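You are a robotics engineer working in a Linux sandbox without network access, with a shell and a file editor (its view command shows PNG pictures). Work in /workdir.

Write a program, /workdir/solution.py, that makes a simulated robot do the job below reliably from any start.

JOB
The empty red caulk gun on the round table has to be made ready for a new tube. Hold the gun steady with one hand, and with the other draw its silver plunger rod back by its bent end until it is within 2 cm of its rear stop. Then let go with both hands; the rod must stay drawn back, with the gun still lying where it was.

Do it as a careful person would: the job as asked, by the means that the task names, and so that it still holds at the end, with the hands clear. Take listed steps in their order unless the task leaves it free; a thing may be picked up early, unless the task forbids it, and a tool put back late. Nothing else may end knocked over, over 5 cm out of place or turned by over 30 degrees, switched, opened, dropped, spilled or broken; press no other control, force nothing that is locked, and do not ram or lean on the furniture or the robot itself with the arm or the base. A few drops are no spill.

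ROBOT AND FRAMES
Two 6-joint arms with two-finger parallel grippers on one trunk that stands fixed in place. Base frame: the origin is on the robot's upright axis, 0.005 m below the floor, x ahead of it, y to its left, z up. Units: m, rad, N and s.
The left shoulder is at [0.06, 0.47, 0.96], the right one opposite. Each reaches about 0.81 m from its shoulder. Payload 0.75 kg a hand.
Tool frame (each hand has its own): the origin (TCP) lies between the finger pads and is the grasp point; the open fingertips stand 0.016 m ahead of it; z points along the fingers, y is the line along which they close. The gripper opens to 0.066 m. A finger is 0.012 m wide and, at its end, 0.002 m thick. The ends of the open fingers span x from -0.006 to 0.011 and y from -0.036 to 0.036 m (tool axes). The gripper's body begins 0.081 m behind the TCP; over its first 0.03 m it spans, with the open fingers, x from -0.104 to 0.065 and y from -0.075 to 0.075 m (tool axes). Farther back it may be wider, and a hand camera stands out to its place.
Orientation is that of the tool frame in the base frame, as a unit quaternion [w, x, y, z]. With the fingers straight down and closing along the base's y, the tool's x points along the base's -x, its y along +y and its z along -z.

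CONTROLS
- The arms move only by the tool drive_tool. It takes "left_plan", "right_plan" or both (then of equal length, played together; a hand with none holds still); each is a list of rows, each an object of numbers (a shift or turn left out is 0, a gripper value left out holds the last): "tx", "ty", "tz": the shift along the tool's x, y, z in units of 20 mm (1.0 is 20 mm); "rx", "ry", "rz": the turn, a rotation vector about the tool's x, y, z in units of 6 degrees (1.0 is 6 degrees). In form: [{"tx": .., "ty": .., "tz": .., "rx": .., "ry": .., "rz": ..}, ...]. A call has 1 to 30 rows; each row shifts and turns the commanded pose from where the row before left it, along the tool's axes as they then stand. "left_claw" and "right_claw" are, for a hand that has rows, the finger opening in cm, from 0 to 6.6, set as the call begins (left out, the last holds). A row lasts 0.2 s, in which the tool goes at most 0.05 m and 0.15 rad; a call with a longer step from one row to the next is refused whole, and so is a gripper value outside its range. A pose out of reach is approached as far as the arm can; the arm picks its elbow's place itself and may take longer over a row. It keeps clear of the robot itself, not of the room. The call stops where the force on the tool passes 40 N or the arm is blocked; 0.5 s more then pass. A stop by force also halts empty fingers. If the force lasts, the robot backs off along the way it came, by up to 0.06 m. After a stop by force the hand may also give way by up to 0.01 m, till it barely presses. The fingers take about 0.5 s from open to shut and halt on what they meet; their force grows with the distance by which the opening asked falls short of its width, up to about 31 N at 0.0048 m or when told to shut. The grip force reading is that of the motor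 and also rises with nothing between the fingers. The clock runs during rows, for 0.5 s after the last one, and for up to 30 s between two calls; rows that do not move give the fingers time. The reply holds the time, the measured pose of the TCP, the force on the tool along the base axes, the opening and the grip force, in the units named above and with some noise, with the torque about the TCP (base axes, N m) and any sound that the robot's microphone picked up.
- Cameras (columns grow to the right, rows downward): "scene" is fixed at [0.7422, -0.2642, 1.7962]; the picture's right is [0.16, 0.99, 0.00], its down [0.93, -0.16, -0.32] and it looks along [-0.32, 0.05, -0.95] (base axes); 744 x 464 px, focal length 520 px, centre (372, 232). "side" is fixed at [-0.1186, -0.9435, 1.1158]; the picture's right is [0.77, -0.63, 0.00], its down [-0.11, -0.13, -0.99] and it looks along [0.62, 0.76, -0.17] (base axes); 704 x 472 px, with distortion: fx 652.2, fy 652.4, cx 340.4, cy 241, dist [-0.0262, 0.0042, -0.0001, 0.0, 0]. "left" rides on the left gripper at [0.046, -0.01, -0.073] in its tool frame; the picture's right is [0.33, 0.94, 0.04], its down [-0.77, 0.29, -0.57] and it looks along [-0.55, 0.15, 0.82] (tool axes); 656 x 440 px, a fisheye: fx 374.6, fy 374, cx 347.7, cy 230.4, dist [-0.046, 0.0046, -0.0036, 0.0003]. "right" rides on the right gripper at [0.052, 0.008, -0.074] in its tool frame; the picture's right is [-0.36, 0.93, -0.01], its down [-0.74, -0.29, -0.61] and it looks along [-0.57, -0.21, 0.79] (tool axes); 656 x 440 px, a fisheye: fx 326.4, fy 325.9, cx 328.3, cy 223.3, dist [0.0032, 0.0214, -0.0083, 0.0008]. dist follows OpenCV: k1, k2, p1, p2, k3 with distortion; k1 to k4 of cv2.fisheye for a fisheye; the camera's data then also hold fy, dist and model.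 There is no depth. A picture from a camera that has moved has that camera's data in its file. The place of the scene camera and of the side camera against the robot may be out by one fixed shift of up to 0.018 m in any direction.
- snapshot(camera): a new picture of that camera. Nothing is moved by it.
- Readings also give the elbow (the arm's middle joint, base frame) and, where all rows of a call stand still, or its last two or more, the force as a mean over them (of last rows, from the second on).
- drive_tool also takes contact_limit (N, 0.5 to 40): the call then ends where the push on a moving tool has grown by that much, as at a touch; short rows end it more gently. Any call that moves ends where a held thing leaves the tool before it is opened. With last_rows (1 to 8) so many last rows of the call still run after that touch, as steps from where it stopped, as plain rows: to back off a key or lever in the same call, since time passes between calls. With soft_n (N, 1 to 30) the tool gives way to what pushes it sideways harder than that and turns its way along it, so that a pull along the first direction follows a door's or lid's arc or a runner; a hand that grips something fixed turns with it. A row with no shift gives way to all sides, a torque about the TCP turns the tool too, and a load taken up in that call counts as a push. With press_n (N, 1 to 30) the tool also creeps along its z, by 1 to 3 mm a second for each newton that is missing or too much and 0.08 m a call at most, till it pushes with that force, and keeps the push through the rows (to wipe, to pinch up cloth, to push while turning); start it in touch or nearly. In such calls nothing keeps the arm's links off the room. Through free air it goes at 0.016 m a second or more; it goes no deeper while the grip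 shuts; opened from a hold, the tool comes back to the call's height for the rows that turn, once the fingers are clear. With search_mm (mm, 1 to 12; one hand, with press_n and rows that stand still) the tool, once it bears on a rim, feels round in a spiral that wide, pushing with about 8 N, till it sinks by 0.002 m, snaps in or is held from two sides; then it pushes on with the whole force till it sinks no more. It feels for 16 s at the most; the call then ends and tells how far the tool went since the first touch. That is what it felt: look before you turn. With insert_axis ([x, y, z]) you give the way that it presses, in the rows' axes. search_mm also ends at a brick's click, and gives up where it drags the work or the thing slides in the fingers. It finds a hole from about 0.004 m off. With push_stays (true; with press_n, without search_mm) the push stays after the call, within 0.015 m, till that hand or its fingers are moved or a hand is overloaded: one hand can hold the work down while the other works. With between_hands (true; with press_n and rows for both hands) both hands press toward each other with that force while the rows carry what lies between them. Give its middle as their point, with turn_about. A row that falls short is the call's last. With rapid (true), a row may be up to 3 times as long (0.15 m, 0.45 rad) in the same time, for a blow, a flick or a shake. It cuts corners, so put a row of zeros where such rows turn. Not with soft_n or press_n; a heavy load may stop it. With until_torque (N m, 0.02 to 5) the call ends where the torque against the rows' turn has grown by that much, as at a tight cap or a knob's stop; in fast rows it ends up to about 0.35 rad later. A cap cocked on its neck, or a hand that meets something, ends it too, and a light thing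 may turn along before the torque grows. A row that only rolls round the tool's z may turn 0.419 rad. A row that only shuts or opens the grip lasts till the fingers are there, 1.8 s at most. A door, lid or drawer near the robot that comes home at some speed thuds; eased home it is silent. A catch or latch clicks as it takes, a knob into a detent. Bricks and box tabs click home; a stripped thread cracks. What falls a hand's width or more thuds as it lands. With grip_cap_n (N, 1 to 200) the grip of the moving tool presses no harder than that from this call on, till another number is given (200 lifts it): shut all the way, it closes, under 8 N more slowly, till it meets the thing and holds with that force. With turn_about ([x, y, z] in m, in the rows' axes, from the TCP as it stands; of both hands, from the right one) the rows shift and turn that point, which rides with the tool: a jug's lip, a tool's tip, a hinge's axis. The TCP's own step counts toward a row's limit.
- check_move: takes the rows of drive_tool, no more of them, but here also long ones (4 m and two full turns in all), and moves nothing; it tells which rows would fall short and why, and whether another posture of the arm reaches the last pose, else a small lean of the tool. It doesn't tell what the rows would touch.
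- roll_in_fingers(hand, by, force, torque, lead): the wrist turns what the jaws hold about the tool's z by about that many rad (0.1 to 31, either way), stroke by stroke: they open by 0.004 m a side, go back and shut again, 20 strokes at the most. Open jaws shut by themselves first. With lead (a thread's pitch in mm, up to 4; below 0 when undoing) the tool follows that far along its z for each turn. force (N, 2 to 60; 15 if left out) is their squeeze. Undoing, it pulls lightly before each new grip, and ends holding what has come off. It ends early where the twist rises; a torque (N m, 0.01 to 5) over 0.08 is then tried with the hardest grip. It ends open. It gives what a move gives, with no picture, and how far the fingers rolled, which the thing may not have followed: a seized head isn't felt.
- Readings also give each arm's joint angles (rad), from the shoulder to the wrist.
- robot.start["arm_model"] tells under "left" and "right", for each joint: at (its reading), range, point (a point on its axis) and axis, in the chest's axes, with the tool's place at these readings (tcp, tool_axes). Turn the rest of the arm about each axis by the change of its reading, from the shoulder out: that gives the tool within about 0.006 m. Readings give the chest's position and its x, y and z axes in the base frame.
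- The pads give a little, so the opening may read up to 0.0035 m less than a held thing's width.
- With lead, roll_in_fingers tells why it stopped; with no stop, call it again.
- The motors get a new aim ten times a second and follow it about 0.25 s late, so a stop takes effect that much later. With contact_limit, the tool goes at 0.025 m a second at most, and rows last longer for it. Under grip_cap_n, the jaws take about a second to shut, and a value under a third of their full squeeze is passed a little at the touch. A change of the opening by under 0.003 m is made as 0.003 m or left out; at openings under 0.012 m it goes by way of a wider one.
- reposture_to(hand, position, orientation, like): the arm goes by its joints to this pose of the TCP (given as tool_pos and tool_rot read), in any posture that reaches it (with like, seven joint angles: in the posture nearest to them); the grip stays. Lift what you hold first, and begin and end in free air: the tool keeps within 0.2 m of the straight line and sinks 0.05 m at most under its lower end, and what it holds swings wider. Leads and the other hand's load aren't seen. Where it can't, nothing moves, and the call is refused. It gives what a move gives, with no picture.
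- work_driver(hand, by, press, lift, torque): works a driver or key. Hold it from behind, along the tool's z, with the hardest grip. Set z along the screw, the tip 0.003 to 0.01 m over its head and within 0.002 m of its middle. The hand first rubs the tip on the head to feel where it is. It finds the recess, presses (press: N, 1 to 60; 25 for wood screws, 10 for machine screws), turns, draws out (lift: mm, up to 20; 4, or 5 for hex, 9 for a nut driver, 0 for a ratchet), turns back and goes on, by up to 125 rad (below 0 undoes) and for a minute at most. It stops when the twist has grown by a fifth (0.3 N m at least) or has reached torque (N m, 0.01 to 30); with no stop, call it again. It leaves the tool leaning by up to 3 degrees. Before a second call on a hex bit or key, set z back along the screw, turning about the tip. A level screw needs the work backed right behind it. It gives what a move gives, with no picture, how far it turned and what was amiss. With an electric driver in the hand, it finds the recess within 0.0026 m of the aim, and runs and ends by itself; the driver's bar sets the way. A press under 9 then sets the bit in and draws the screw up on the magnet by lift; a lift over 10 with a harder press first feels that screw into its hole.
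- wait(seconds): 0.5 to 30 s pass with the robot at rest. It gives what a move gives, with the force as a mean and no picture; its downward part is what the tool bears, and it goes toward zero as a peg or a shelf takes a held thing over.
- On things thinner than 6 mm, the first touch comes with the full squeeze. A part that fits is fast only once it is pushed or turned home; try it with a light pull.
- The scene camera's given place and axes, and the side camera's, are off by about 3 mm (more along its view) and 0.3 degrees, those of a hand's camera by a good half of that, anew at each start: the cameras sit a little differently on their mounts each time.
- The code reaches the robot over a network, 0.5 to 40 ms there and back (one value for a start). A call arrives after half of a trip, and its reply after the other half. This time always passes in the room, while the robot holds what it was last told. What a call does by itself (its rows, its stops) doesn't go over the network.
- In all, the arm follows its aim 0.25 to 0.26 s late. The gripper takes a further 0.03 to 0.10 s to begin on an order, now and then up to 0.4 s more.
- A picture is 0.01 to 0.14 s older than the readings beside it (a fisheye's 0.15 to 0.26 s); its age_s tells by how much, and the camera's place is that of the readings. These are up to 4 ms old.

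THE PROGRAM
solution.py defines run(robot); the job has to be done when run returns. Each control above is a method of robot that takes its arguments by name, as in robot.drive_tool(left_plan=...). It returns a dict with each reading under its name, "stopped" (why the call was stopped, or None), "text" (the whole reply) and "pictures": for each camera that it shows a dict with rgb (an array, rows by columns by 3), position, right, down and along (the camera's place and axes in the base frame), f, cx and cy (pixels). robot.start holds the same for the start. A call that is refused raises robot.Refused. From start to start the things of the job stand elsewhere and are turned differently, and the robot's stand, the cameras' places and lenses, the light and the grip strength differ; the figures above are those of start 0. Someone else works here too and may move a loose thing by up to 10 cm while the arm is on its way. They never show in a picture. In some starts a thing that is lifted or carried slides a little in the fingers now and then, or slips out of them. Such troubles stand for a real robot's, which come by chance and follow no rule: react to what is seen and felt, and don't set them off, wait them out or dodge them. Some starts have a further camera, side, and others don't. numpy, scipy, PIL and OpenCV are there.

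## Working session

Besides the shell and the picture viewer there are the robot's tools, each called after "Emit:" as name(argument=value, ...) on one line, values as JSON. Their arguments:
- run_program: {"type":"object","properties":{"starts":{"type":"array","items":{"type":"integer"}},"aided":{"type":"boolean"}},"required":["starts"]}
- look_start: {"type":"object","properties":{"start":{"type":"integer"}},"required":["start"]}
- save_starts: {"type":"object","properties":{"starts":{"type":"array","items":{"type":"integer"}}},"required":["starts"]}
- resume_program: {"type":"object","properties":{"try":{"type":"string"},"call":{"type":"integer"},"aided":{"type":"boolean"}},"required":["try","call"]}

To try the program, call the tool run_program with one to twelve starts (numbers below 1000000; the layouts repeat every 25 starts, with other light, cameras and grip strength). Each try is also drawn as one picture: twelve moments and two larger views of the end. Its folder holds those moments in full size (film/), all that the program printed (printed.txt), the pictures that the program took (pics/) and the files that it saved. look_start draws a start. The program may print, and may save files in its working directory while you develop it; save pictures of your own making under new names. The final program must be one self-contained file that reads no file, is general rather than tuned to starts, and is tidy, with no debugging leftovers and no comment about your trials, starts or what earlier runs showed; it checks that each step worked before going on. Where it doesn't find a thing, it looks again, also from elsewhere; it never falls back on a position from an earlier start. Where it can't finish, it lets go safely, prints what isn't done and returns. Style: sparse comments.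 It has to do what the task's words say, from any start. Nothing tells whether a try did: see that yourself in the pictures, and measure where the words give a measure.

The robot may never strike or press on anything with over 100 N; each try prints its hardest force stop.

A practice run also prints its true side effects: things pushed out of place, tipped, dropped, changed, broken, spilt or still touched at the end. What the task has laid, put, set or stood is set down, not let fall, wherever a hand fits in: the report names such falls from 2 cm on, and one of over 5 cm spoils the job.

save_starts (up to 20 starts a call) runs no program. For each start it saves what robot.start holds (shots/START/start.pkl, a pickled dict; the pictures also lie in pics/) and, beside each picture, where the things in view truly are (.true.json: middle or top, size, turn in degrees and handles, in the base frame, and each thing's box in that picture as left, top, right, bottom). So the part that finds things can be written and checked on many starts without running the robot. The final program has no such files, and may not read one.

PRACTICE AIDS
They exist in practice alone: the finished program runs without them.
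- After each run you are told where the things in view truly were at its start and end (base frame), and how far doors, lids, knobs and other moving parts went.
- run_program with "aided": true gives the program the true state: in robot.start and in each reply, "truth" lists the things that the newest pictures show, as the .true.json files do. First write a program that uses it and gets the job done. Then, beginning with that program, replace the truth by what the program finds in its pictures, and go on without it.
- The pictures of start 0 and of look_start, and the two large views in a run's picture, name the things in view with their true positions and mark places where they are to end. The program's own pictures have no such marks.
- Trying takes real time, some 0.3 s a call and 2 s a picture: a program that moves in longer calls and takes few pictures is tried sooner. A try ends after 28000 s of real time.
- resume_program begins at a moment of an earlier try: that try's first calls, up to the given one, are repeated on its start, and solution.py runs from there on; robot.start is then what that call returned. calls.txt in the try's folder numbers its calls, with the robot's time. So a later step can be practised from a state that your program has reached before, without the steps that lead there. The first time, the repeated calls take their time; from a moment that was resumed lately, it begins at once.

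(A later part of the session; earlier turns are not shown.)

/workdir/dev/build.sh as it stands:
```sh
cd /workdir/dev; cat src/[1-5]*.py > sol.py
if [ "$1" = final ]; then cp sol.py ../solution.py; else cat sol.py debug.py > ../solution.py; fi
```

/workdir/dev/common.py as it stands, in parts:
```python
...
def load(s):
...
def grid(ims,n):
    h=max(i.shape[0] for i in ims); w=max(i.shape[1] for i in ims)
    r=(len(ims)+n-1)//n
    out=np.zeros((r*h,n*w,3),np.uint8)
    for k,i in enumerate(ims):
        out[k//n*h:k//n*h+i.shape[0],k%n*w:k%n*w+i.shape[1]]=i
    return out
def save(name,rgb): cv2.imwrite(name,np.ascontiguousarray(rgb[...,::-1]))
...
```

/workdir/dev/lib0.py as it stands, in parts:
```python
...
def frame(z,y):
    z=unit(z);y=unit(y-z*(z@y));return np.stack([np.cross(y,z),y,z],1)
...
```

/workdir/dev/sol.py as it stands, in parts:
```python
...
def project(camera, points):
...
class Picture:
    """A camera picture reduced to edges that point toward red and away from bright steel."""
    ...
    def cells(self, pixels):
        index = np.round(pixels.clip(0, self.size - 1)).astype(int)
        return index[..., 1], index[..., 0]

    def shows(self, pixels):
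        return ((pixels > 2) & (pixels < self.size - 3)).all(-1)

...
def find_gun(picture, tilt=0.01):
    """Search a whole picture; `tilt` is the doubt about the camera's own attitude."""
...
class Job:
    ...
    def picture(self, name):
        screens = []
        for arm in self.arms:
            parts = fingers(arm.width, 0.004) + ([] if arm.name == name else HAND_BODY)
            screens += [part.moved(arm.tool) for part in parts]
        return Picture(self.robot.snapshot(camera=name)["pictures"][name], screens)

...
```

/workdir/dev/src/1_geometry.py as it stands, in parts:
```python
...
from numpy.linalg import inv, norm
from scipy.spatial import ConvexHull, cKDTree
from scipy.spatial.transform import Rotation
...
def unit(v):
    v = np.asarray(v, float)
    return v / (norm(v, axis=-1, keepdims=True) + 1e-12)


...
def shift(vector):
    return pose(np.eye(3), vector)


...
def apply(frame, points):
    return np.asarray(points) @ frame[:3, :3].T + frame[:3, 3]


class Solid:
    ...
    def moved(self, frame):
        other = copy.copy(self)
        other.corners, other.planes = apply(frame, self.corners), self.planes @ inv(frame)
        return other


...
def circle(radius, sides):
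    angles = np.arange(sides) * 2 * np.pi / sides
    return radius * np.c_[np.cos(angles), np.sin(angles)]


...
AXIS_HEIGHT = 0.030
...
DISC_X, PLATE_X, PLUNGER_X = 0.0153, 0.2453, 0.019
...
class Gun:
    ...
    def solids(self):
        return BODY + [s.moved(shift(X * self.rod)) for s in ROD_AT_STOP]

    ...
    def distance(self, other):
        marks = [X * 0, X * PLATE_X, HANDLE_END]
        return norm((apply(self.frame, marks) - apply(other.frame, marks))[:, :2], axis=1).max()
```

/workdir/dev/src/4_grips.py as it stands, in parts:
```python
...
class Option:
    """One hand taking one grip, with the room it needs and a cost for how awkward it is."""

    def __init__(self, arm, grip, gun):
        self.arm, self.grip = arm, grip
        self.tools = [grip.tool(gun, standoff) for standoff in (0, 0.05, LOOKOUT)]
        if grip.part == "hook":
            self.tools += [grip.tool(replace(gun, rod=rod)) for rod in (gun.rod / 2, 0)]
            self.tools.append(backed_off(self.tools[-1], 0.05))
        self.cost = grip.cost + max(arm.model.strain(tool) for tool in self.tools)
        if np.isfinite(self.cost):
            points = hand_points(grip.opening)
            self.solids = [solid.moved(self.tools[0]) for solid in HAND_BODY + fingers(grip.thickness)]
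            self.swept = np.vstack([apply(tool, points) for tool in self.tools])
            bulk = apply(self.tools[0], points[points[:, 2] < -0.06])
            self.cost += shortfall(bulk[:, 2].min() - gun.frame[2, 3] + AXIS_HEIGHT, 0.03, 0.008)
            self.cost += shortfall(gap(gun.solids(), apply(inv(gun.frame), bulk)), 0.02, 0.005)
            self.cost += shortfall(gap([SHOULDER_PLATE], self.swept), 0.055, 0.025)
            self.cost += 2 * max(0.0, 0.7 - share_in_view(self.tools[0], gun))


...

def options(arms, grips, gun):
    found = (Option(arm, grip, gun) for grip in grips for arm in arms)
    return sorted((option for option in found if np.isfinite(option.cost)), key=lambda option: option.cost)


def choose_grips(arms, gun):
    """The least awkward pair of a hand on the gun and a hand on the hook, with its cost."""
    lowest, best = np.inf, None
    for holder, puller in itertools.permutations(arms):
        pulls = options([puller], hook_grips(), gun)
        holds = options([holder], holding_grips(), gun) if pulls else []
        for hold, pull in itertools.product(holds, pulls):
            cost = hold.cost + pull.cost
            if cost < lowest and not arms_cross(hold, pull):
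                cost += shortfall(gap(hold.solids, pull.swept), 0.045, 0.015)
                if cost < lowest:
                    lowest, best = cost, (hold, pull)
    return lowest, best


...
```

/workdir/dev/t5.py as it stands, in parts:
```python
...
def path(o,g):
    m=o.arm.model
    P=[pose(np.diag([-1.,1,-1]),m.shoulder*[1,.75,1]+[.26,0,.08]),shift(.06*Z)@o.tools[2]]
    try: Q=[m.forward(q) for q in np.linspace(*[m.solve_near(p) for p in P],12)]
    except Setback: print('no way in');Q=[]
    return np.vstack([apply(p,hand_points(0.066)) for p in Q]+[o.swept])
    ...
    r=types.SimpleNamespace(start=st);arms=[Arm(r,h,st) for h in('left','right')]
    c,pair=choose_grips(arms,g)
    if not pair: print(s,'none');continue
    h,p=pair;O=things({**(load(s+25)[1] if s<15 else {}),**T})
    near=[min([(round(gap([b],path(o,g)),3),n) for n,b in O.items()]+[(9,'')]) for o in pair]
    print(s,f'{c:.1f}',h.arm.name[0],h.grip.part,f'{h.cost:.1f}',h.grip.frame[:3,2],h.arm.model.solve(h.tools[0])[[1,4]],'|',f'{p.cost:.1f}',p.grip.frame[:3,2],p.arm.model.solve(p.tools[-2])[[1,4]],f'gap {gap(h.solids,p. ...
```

View /tmp/a.jpg

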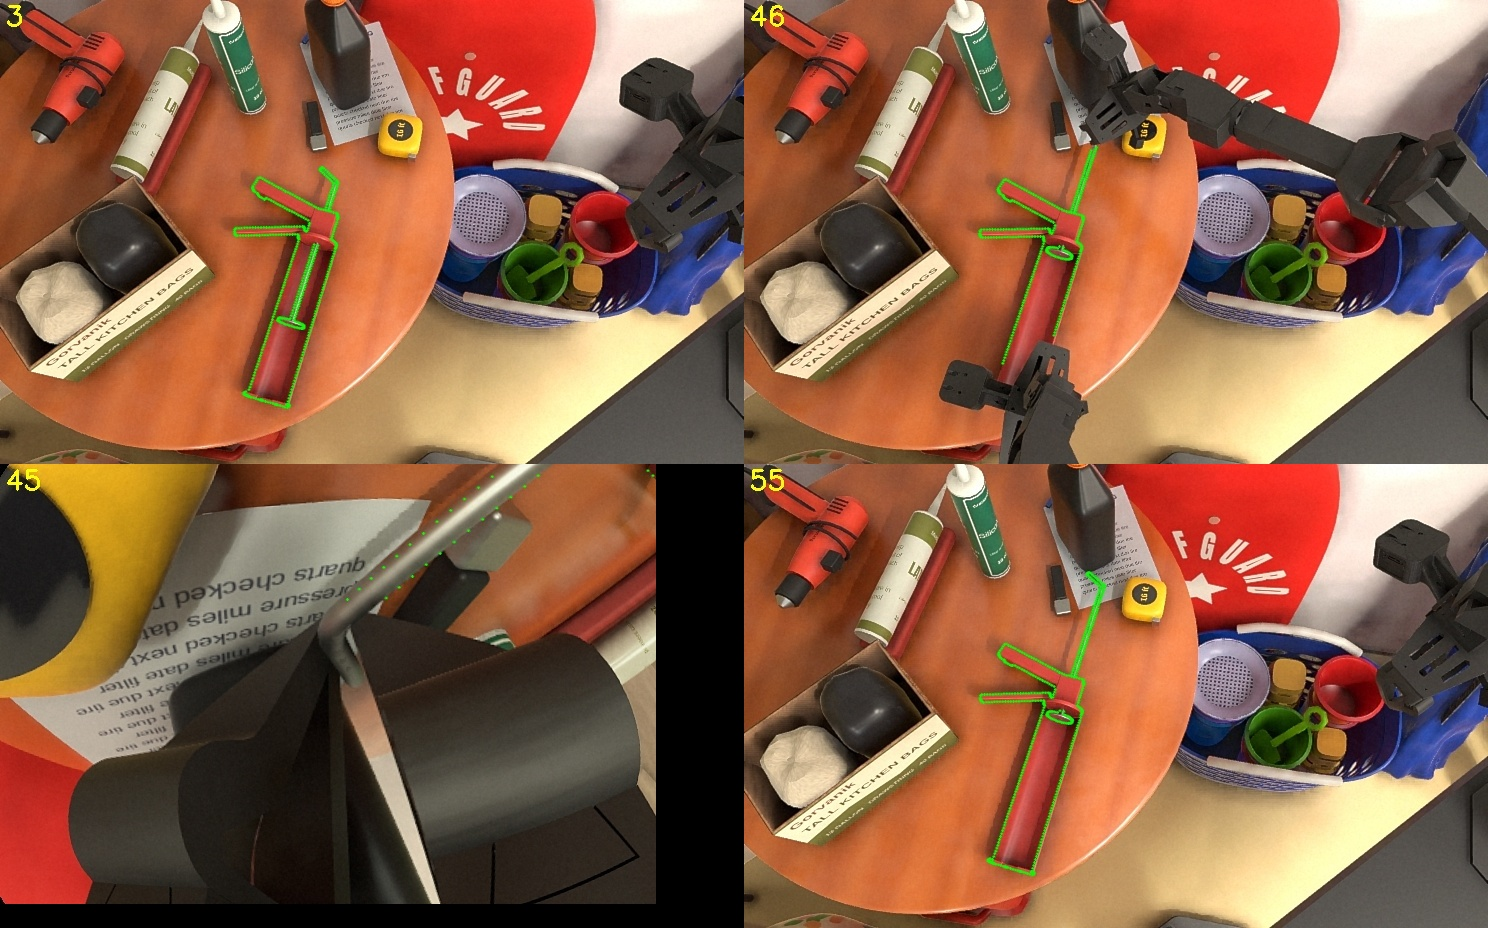

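```bash
cd /workdir/dev; python3 - <<'E'
s=open('src/2_vision.py').read().rstrip('\n')+'\n'
s+='''

class Clutter:
    """Where a picture shows other things on the table; their heights are not known."""

    def __init__(self, picture, gun):
        self.picture, self.table_height = picture, gun.frame[2, 3] - AXIS_HEIGHT
        colour = cv2.GaussianBlur(picture.colour, (0, 0), 1.0)
        hue = colour - colour.mean(2, keepdims=True)
        beside = list(itertools.product(np.linspace(0.05, PLATE_X, 20), (-0.07, -0.05, 0.05, 0.07), [-AXIS_HEIGHT]))
        wood = np.median(hue[picture.cells(project(picture.camera, apply(gun.frame, beside)))], axis=0)
        bare = norm(hue - wood, axis=2) < 0.25
        patches = ndimage.label(cv2.morphologyEx(colour, cv2.MORPH_GRADIENT, np.ones((3, 3))).max(2) < 0.08)[0]
        share = ndimage.mean(bare, patches, np.arange(patches.max() + 1))
        bare = np.uint8(bare | (share[patches] > 0.6) & (patches > 0))  # glare fades into the wood
        for solid in gun.solids():
            corners = np.int32(project(picture.camera, apply(gun.frame, solid.corners)))
            cv2.fillConvexPoly(bare, cv2.convexHull(corners), 1)
        regions = ndimage.label(ndimage.binary_opening(bare, iterations=4))[0]
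        top = regions == np.bincount(regions.ravel(), minlength=2)[1:].argmax() + 1
        table = np.zeros_like(bare)
        if top.any():
            cv2.fillConvexPoly(table, cv2.convexHull(cv2.findNonZero(np.uint8(top))), 1)
        self.things = ndimage.binary_opening(table > bare, iterations=5)
        self.distance = ndimage.distance_transform_edt(~self.things) - ndimage.distance_transform_edt(self.things)

    def risk(self, points):
        """Grows as points come near a thing or over it, and the lower they are."""
        pixels = project(self.picture.camera, points)
        away = self.distance[self.picture.cells(pixels)] * norm(points - self.picture.eye, axis=1)
        nearness = np.clip(1 - away / self.picture.camera["f"] / 0.025, 0, 2.5)
        lowness = np.clip(1.5 - (points[:, 2] - self.table_height) / 0.18, 0, 1)
        return np.sort(nearness * lowness * self.picture.shows(pixels))[-40:].mean()


'''
open('src/2_vision.py','w').write(s)
s=open('src/1_geometry.py').read()
s=s.replace("from scipy.spatial import C","from scipy import ndimage\nfrom scipy.spatial import C")
open('src/1_geometry.py','w').write(s)
E
sh build.sh
cat > t9.py <<'E'
from common import *
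from sol import *
import sys
if not os.path.exists('guns.pkl'):
    G={}
    for s in range(40):
        g=find_gun(Picture(load(s)[0]['pictures']['scene']));G[s]=(g.frame,g.rod)
    pickle.dump(G,open('guns.pkl','wb'))
G=pickle.load(open('guns.pkl','rb'))
ims=[]
for s in eval(sys.argv[1]):
    st,T=load(s);p=Picture(st['pictures']['scene']);c=Clutter(p,Gun(*G[s]))
    im=p.camera['rgb'].copy();m=c.distance<0;im[m]=im[m]*0.4+np.array([0,150,150])
    im=cv2.resize(im,(372,232));cv2.putText(im,str(s),(5,25),0,.9,(255,255,0),2);ims.append(im)
save('/tmp/a.jpg',grid(ims,5))
E
python3 t9.py 'range(40)'
```

```text
(no output)
```

View /tmp/a.jpg

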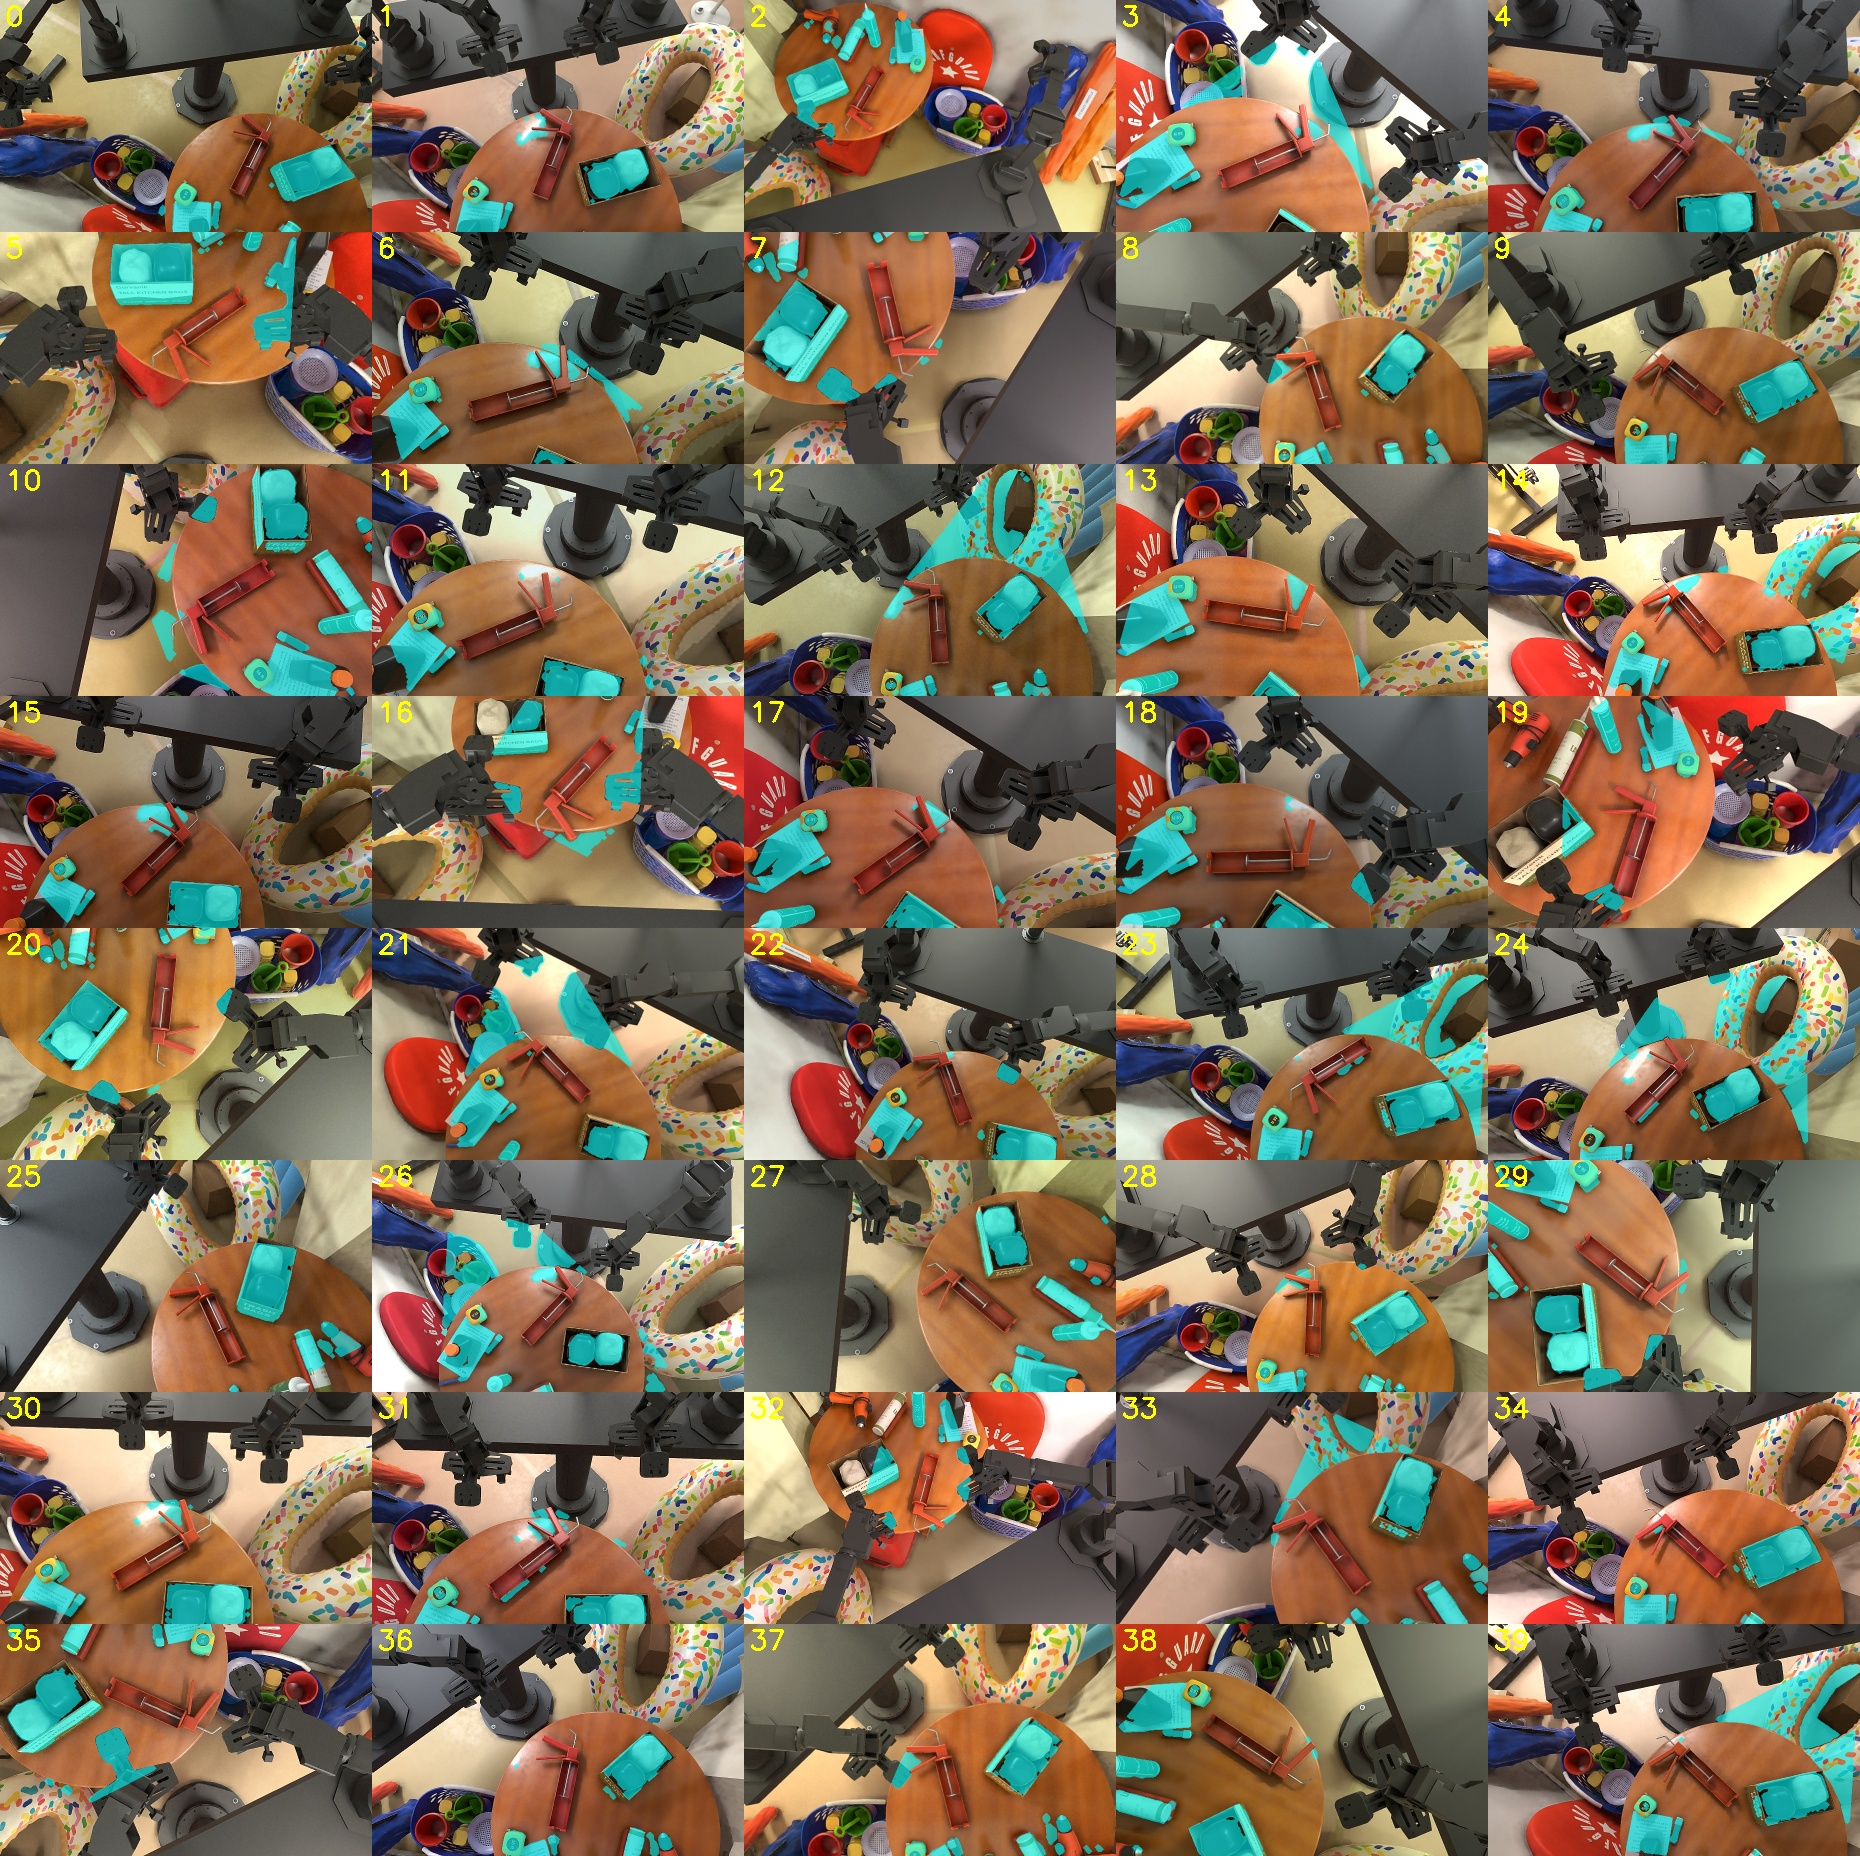

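```bash
cd /workdir/dev; python3 - <<'E'
s=open('src/2_vision.py').read()
s=s[:s.index("class Clutter")]+'''def best_circle(points):
    """Centre and radius of the table-sized circle that most of the points lie on."""
    samples = points[np.random.default_rng(0).integers(len(points), size=(3000, 3))]
    terms = np.linalg.pinv(np.dstack([2 * samples, np.ones((3000, 3))])) @ (samples ** 2).sum(2, keepdims=True)
    centres = terms[:, :2, 0]
    circles = [(c, r) for c, r in zip(centres, norm(samples[:, 0] - centres, axis=1)) if 0.22 < r < 0.6]
    return max(circles, key=lambda c: (abs(norm(points - c[0], axis=1) - c[1]) < 0.005).sum(),
               default=(points[0], 0.0))


class Clutter:
    """A map of where a picture shows other things on the round table; their heights are not known."""
    CELL, CELLS = 0.0025, 400

    def __init__(self, picture, gun):
        self.eye = picture.eye
        self.corner = gun.frame[:3, 3] - AXIS_HEIGHT * Z - (X + Y) * self.CELL * self.CELLS / 2
        plane = self.corner + self.CELL * np.indices((self.CELLS, self.CELLS, 1))[..., 0].transpose(1, 2, 0)
        pixels = project(picture.camera, plane)
        colour = cv2.remap(picture.colour, np.float32(pixels), None, cv2.INTER_LINEAR, None, cv2.BORDER_REPLICATE)
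        own = np.zeros(plane.shape[:2], np.uint8)
        for solid in [s.moved(gun.frame) for s in gun.solids()]:
            cv2.fillConvexPoly(own, cv2.convexHull(np.int32(self.cells(solid.corners)[::-1]).T.copy()), 1)
        from_gun = ndimage.distance_transform_edt(own == 0, self.CELL)
        usable = picture.shows(pixels) & (from_gun > 0.015)

        hue = colour - colour.mean(2, keepdims=True)
        wood = norm(hue - np.median(hue[usable & (from_gun < 0.05)], axis=0), axis=2) < 0.25
        wood = ndimage.binary_opening(wood, iterations=4)
        wood = ndimage.binary_propagation(from_gun < 0.03, mask=wood)
        centre, radius = best_circle(plane[wood & ~ndimage.binary_erosion(wood) & usable][:, :2])

        contrast = cv2.morphologyEx(colour, cv2.MORPH_GRADIENT, np.ones((3, 3))).max(2)
        things = (contrast > 0.3) & usable & (norm(plane[..., :2] - centre, axis=2) < radius - 0.02)
        things = ndimage.binary_fill_holes(ndimage.binary_closing(things, iterations=6))
        things = ndimage.binary_propagation(ndimage.binary_erosion(things, iterations=4), mask=things)
        things[0, 0] = True
        self.distance = (ndimage.distance_transform_edt(~things, self.CELL)
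                         - ndimage.distance_transform_edt(things, self.CELL))
        self.dbg = colour, (centre - self.corner[:2]) / self.CELL, radius / self.CELL

    def cells(self, points):
        """The cells that the points hide from the camera."""
        rays = points - self.eye
        ground = self.eye + rays * (self.corner[2] - self.eye[2]) / np.minimum(rays[:, 2:], -1e-3)
        return tuple(np.int32(np.clip((ground - self.corner)[:, :2] / self.CELL + 0.5, 0, self.CELLS - 1)).T)

    def risk(self, points):
        """Grows as points come near a thing or over it, and the lower they are."""
        nearness = np.clip(1 - self.distance[self.cells(points)] / 0.03, 0, 2.5)
        lowness = np.clip(1.5 - (points[:, 2] - self.corner[2]) / 0.18, 0, 1)
        return np.sort(nearness * lowness)[-40:].mean()


'''
open('src/2_vision.py','w').write(s)
s=open('t9.py').read()
s=s[:s.index("    im=p.camera")]+'''    col,ce,r=c.dbg;im=np.uint8((np.exp(col)-12).clip(0,255));m=c.distance<0;im[m]=im[m]*0.4+np.array([0,150,150])
    cv2.circle(im,(int(ce[1]),int(ce[0])),int(r),(255,255,255),1)
    im=cv2.resize(im[110:],(300,218));cv2.putText(im,str(s),(5,25),0,.9,(255,255,0),2);ims.append(im)
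save('/tmp/a.jpg',grid(ims,6))
'''
open('t9.py','w').write(s)
E
sh build.sh; time python3 t9.py 'range(40)'
```

```text
real	0m9.685s
user	0m9.732s
sys	0m0.383s
```

View /tmp/a.jpg

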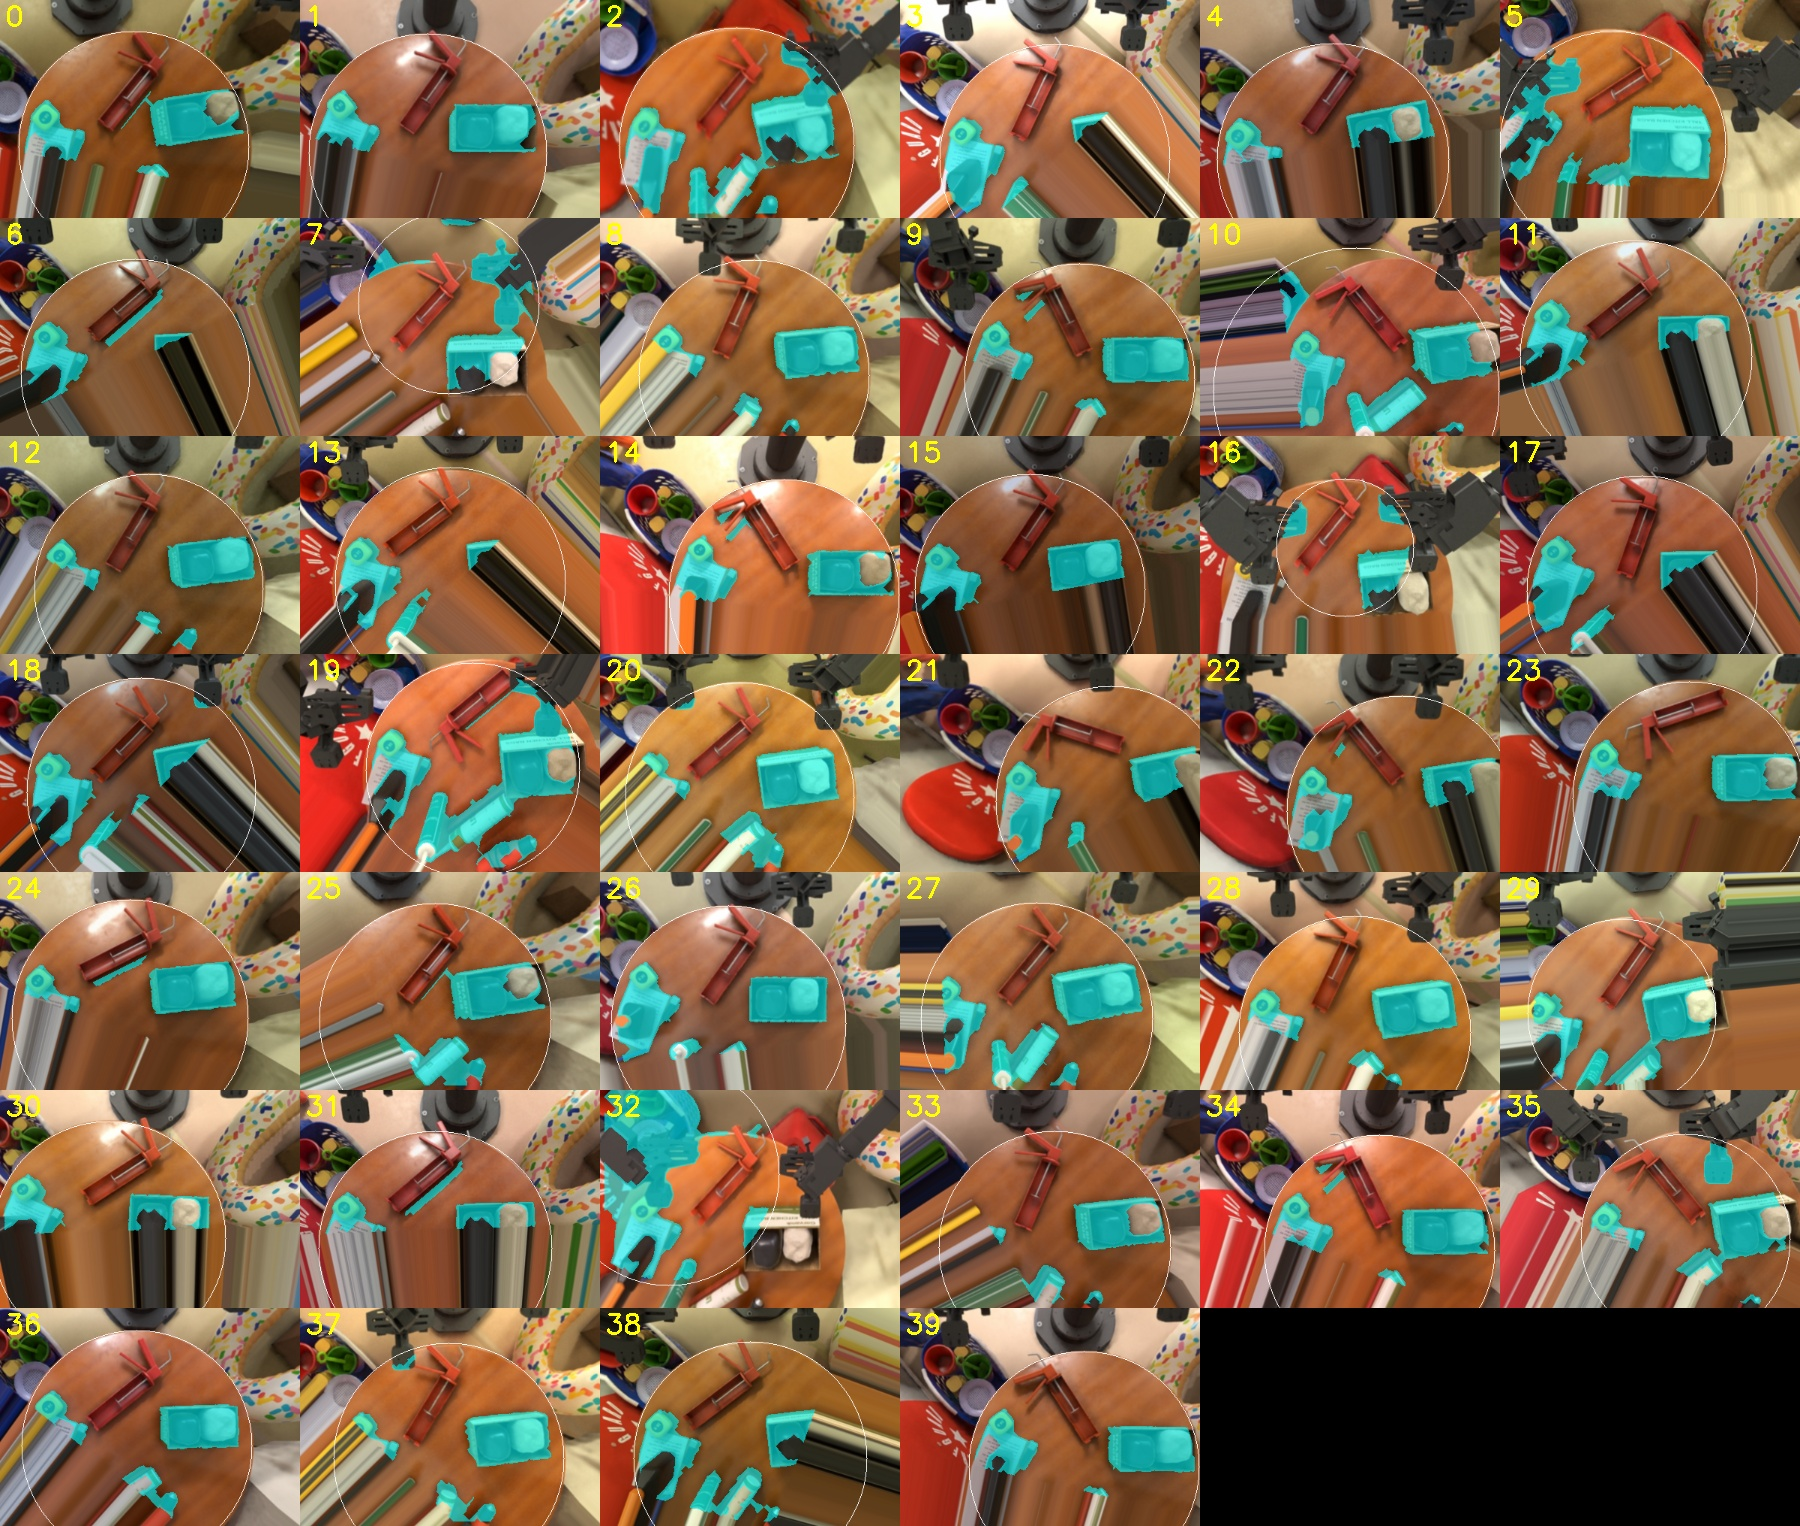

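```bash
cd /workdir/dev; python3 - <<'E'
s=open('src/2_vision.py').read()
a=s.index("def best_circle");b=s.index("class Clutter")
s=s[:a]+'''def best_circle(points, inward):
    """Centre and radius of the table-sized circle that most of the border points lie on."""
    samples = points[np.random.default_rng(0).integers(len(points), size=(6000, 3))]
    terms = np.linalg.pinv(np.dstack([2 * samples, np.ones((6000, 3))])) @ (samples ** 2).sum(2, keepdims=True)
    circles = zip(terms[:, :2, 0], norm(samples[:, 0] - terms[:, :2, 0], axis=1))

    def votes(circle):
        spokes = circle[0] - points
        return ((abs(norm(spokes, axis=1) - circle[1]) < 0.004) & ((unit(spokes) * inward).sum(1) > 0.96)).sum()

    return max((circle for circle in circles if 0.25 < circle[1] < 0.45), key=votes, default=(points[0], 0.0))


'''+s[b:]
s=s.replace('''        wood = norm(hue - np.median(hue[usable & (from_gun < 0.05)], axis=0), axis=2) < 0.25
        wood = ndimage.binary_opening(wood, iterations=4)
        wood = ndimage.binary_propagation(from_gun < 0.03, mask=wood)
        centre, radius = best_circle(plane[wood & ~ndimage.binary_erosion(wood) & usable][:, :2])
''','''        unlike = norm(hue - np.median(hue[usable & (from_gun < 0.06)], axis=0), axis=2)
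        wood = ndimage.binary_opening(unlike < 0.22, iterations=4)
        wood = ndimage.binary_propagation(wood & (from_gun < 0.03), mask=wood)
        border = wood & ~ndimage.binary_erosion(wood) & usable
        inward = unit(np.dstack(np.gradient(ndimage.gaussian_filter(wood * 1.0, 3))))
        centre, radius = best_circle(plane[border][:, :2], inward[border]) if border.any() else (0, 0)
''')
s=s.replace("(from_gun > 0.015)","(from_gun > 0.025)")
s=s.replace("ndimage.binary_erosion(things, iterations=4)","ndimage.binary_erosion(things & (unlike > 0.35), iterations=2)")
open('src/2_vision.py','w').write(s)
s=open('src/4_grips.py').read()
s=s.replace("def __init__(self, arm, grip, gun):","def __init__(self, arm, grip, gun, clutter):")
s=s.replace("            self.cost += 2 * max(","            self.cost += 4 * clutter.risk(self.swept)\n            self.cost += 2 * max(")
s=s.replace("def options(arms, grips, gun)","def options(arms, grips, gun, clutter)").replace("Option(arm, grip, gun)","Option(arm, grip, gun, clutter)").replace("def choose_grips(arms, gun)","def choose_grips(arms, gun, clutter)").replace("_grips(), gun)","_grips(), gun, clutter)")
open('src/4_grips.py','w').write(s)
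s=open('t5.py').read()
s=s.replace("c,pair=choose_grips(arms,g)","ge=Gun(*pickle.load(open('guns.pkl','rb'))[s]);cl=Clutter(Picture(st['pictures']['scene']),ge);c,pair=choose_grips(arms,ge,cl);E=shift(apply(ge.frame,.1*X)-apply(g.frame,.1*X))")
s=s.replace("(load(s+25)[1] if s<15 else {}),**T})","(load(s+25)[1] if s<15 else load(s%25)[1]),**T});O={n:b.moved(E) for n,b in O.items()}")
s=s.replace("*[f'{a:.3f} {n}' for a,n in near])","*[f'{a:.3f} {n[:6]} r{cl.risk(o.swept):.1f}' for (a,n),o in zip(near,pair)])")
open('t5.py','w').write(s)
E
sh build.sh; python3 t9.py 'range(40)' & python3 t5.py 'sorted(range(40),key=lambda s:s%25)'; wait
```

```text
0 2.5 r handle 1.0 [ 0.16  0.68 -0.72] [0.98 0.32] | 0.9 [ 0.14 -0.65 -0.75] [0.64 0.95] gap 0.032 slab 0.162 0.162 rag bo r0.0 0.018 rag bo r0.0
25 2.5 r handle 0.5 [ 0.12  0.52 -0.85] [1.   0.52] | 1.2 [ 0.32 -0.64 -0.7 ] [0.59 0.8 ] gap 0.029 slab 0.146 0.143 rag bo r0.0 0.037 rag bo r0.0
1 3.1 r handle 1.3 [ 0.14  0.57 -0.81] [0.76 0.18] | 0.8 [-0.04 -0.65 -0.76] [0.67 0.88] gap 0.028 slab 0.094 0.166 rag bo r0.0 0.050 rag bo r0.0
26 3.2 r handle 1.4 [ 0.14  0.57 -0.81] [0.71 0.18] | 0.8 [-0.04 -0.65 -0.76] [0.65 0.89] gap 0.028 slab 0.090 0.166 rag bo r0.0 0.052 rag bo r0.0
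2 8.7 r handle 0.7 [ 0.12  0.52 -0.85] [1.04 0.51] | 7.1 [ 0.32 -0.64 -0.7 ] [0.67 0.82] gap 0.029 slab 0.170 0.144 rag bo r0.0 0.035 rag bo r1.5
27 2.6 r handle 0.4 [ 0.12  0.52 -0.85] [0.97 0.49] | 1.3 [ 0.38 -0.57 -0.73] [0.58 0.69] gap 0.029 slab 0.155 0.144 rag bo r0.0 0.050 rag bo r0.0
3 4.2 r handle 0.8 [ 0.1   0.4  -0.91] [0.86 0.26] | 2.0 [-0.26 -0.71 -0.66] [0.71 0.99] gap 0.025 slab 0.088 0.195 rag bo r0.0 0.087 rag bo r0.0
28 3.3 r handle 1.3 [ 0.12  0.52 -0.85] [0.84 0.18] | 1.1 [-0.1  -0.71 -0.7 ] [0.65 0.85] gap 0.028 slab 0.091 0.203 rag bo r0.0 0.079 rag bo r0.0
4 3.1 r handle 1.0 [ 0.12  0.52 -0.85] [0.94 0.25] | 1.0 [-0.1  -0.71 -0.7 ] [0.61 0.9 ] gap 0.028 slab 0.098 0.197 rag bo r0.0 0.042 rag bo r0.0
29 3.8 r handle 0.2 [ 0.08  0.33 -0.94] [0.93 0.51] | 2.2 [ 0.17 -0.77 -0.62] [0.49 0.75] gap 0.024 slab 0.054 0.175 rag bo r0.0 0.066 rag bo r0.1
5 2.7 r handle 0.5 [ 0.15  0.62 -0.77] [0.92 0.48] | 1.5 [ 0.51 -0.4  -0.76] [0.64 0.65] gap 0.030 slab 0.171 0.181 rag bo r0.0 0.086 rag bo r0.1
30 1.9 r handle 0.4 [ 0.15  0.62 -0.77] [0.92 0.51] | 0.8 [ 0.45 -0.49 -0.75] [0.68 0.82] gap 0.031 slab 0.187 0.179 rag bo r0.0 0.065 rag bo r0.0
6 3.8 r handle 0.6 [ 0.06  0.27 -0.96] [0.71 0.29] | 1.1 [ 0.32 -0.64 -0.7 ] [0.65 0.62] gap 0.020 slab 0.105 0.180 rag bo r0.0 0.091 rag bo r0.0
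31 3.7 r handle 0.8 [ 0.08  0.33 -0.94] [0.76 0.26] | 1.2 [ 0.38 -0.57 -0.73] [0.66 0.52] gap 0.023 slab 0.112 0.186 rag bo r0.0 0.107 rag bo r0.0
7 4.8 r handle 0.5 [ 0.08  0.33 -0.94] [0.78 0.33] | 2.5 [ 0.38 -0.57 -0.73] [0.57 0.48] gap 0.023 slab 0.111 0.182 rag bo r0.0 0.128 rag bo r0.3
32 7.3 r handle 4.0 [ 0.06  0.27 -0.96] [0.76 0.49] | 1.3 [ 0.32 -0.64 -0.7 ] [0.55 0.63] gap 0.020 slab 0.100 0.172 rag bo r1.0 0.105 rag bo r0.0
8 5.3 r handle 1.3 [ 0.11  0.46 -0.88] [0.64 0.16] | 1.7 [-0.1  -0.71 -0.7 ] [0.74 0.82] gap 0.019 slab 0.079 0.180 rag bo r0.0 0.079 rag bo r0.0
33 5.1 r handle 1.2 [ 0.11  0.46 -0.88] [0.64 0.19] | 2.2 [-0.21 -0.65 -0.73] [0.77 0.92] gap 0.022 slab 0.081 0.180 rag bo r0.0 0.071 rag bo r0.0
9 8.7 l rear disc 5.2 [ 0.   -0.79 -0.62] [1.18 0.32] | 1.8 [-0.33  0.42 -0.85] [0.44 0.89] gap 0.022 slab 0.045 0.119 rag bo r0.0 0.082 tape m r0.0
34 8.0 l rear disc 4.8 [ 0.   -0.79 -0.62] [1.15 0.3 ] | 2.6 [-0.27  0.5  -0.82] [0.38 0.91] gap 0.032 slab 0.048 0.121 rag bo r0.0 0.078 tape m r0.0
10 4.6 l rear disc 3.3 [ 0.   -0.74 -0.67] [1.1  0.35] | 0.9 [ 0.29  0.51 -0.81] [0.45 0.69] gap 0.035 slab 0.082 0.118 rag bo r0.0 0.084 tape m r0.0
35 5.9 l rear disc 4.3 [ 0.   -0.69 -0.72] [1.05 0.36] | 0.8 [ 0.29  0.51 -0.81] [0.45 0.65] gap 0.030 slab 0.088 0.116 rag bo r0.4 0.085 tape m r0.0
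11 2.7 r handle 0.3 [ 0.11  0.46 -0.88] [0.82 0.44] | 0.9 [ 0.51 -0.4  -0.76] [0.69 0.57] gap 0.024 slab 0.183 0.130 rag bo r0.0 0.064 rag bo r0.0
36 2.6 r handle 0.2 [ 0.11  0.46 -0.88] [0.83 0.5 ] | 1.0 [ 0.51 -0.4  -0.76] [0.7 0.6] gap 0.024 slab 0.183 0.126 rag bo r0.0 0.063 rag bo r0.0
12 4.0 r handle 0.7 [ 0.1   0.4  -0.91] [0.6  0.29] | 0.8 [ 0.27 -0.5  -0.82] [0.6 0.4] gap 0.018 slab 0.066 0.159 rag bo r0.0 0.105 rag bo r0.0
37 4.4 r handle 1.0 [ 0.1   0.4  -0.91] [0.61 0.3 ] | 2.3 [ 0.24 -0.71 -0.66] [0.68 0.64] gap 0.027 slab 0.084 0.158 rag bo r0.1 0.082 rag bo r0.0
13 2.2 r handle 0.4 [ 0.14  0.57 -0.81] [0.87 0.42] | 1.0 [ 0.45 -0.49 -0.75] [0.69 0.73] gap 0.030 slab 0.170 0.210 tape m r0.0 0.316 tape m r0.0
38 2.2 r handle 0.4 [ 0.14  0.57 -0.81] [0.91 0.42] | 0.9 [ 0.45 -0.49 -0.75] [0.69 0.73] gap 0.030 slab 0.178 0.209 tape m r0.0 0.316 tape m r0.0
14 none
39 8.0 l rear disc 6.7 [ 0.   -0.79 -0.62] [1.2  0.33] | 1.1 [ 0.16  0.58 -0.8 ] [0.36 0.73] gap 0.038 slab 0.046 0.127 rag bo r0.0 0.066 tape m r0.0
15 2.5 r handle 0.7 [ 0.14  0.57 -0.81] [0.94 0.35] | 0.8 [-0.04 -0.65 -0.76] [0.66 0.96] gap 0.028 slab 0.135 0.179 rag bo r0.0 0.045 rag bo r0.0
16 1.1 r front plate 1.0 [ 0.    0.47 -0.88] [0.92 0.55] | 0.1 [ 0.1  -0.18 -0.98] [0.54 0.69] gap 0.185 slab 0.052 0.036 tape m r0.0 0.145 rag bo r0.0
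17 4.1 r handle 1.9 [ 0.12  0.52 -0.85] [0.66 0.19] | 1.2 [-0.04 -0.65 -0.76] [0.75 0.69] gap 0.028 slab 0.075 0.162 rag bo r0.0 0.097 rag bo r0.0
18 5.8 r handle 0.9 [ 0.16  0.68 -0.72] [0.95 0.38] | 3.9 [-0.06 -0.43 -0.9 ] [0.58 0.91] gap 0.027 slab 0.137 0.147 rag bo r0.0 0.004 rag bo r0.9
19 12.7 l front plate 1.3 [ 0.   -0.59 -0.81] [0.96 1.22] | 11.3 [-0.16 -0.58 -0.8 ] [1.17 0.53] gap 0.148 slab 0.288 0.170 rag bo r0.1 -0.023 motor  r2.1
20 5.0 r handle 0.5 [ 0.14  0.57 -0.81] [0.82 0.38] | 3.6 [ 0.45 -0.49 -0.75] [0.56 0.64] gap 0.030 slab 0.141 0.155 rag bo r0.0 0.049 rag bo r0.6
21 1.1 l front plate 1.1 [ 0.   -0.47 -0.88] [0.79 0.48] | 0.0 [ 0.  0. -1.] [0.56 0.74] gap 0.179 slab 0.190 0.037 trash  r0.1 0.249 trash  r0.0
22 5.1 l rear disc 4.0 [ 0.   -0.83 -0.56] [1.08 0.18] | 0.8 [ 0.16  0.58 -0.8 ] [0.43 0.76] gap 0.036 slab 0.048 0.128 trash  r0.0 0.078 tape m r0.0
23 6.4 l front plate 0.7 [ 0.   -0.28 -0.96] [0.89 1.01] | 5.8 [-0.15 -0.27 -0.95] [0.7  0.49] gap 0.142 slab 0.187 0.134 rag bo r0.0 -0.007 tape m r1.3
24 1.5 r front plate 1.4 [ 0.    0.34 -0.94] [0.85 0.58] | 0.0 [ 0.05  0.09 -0.99] [0.61 0.62] gap 0.181 slab 0.143 0.154 rag bo r0.1 0.062 rag bo r0.0
```

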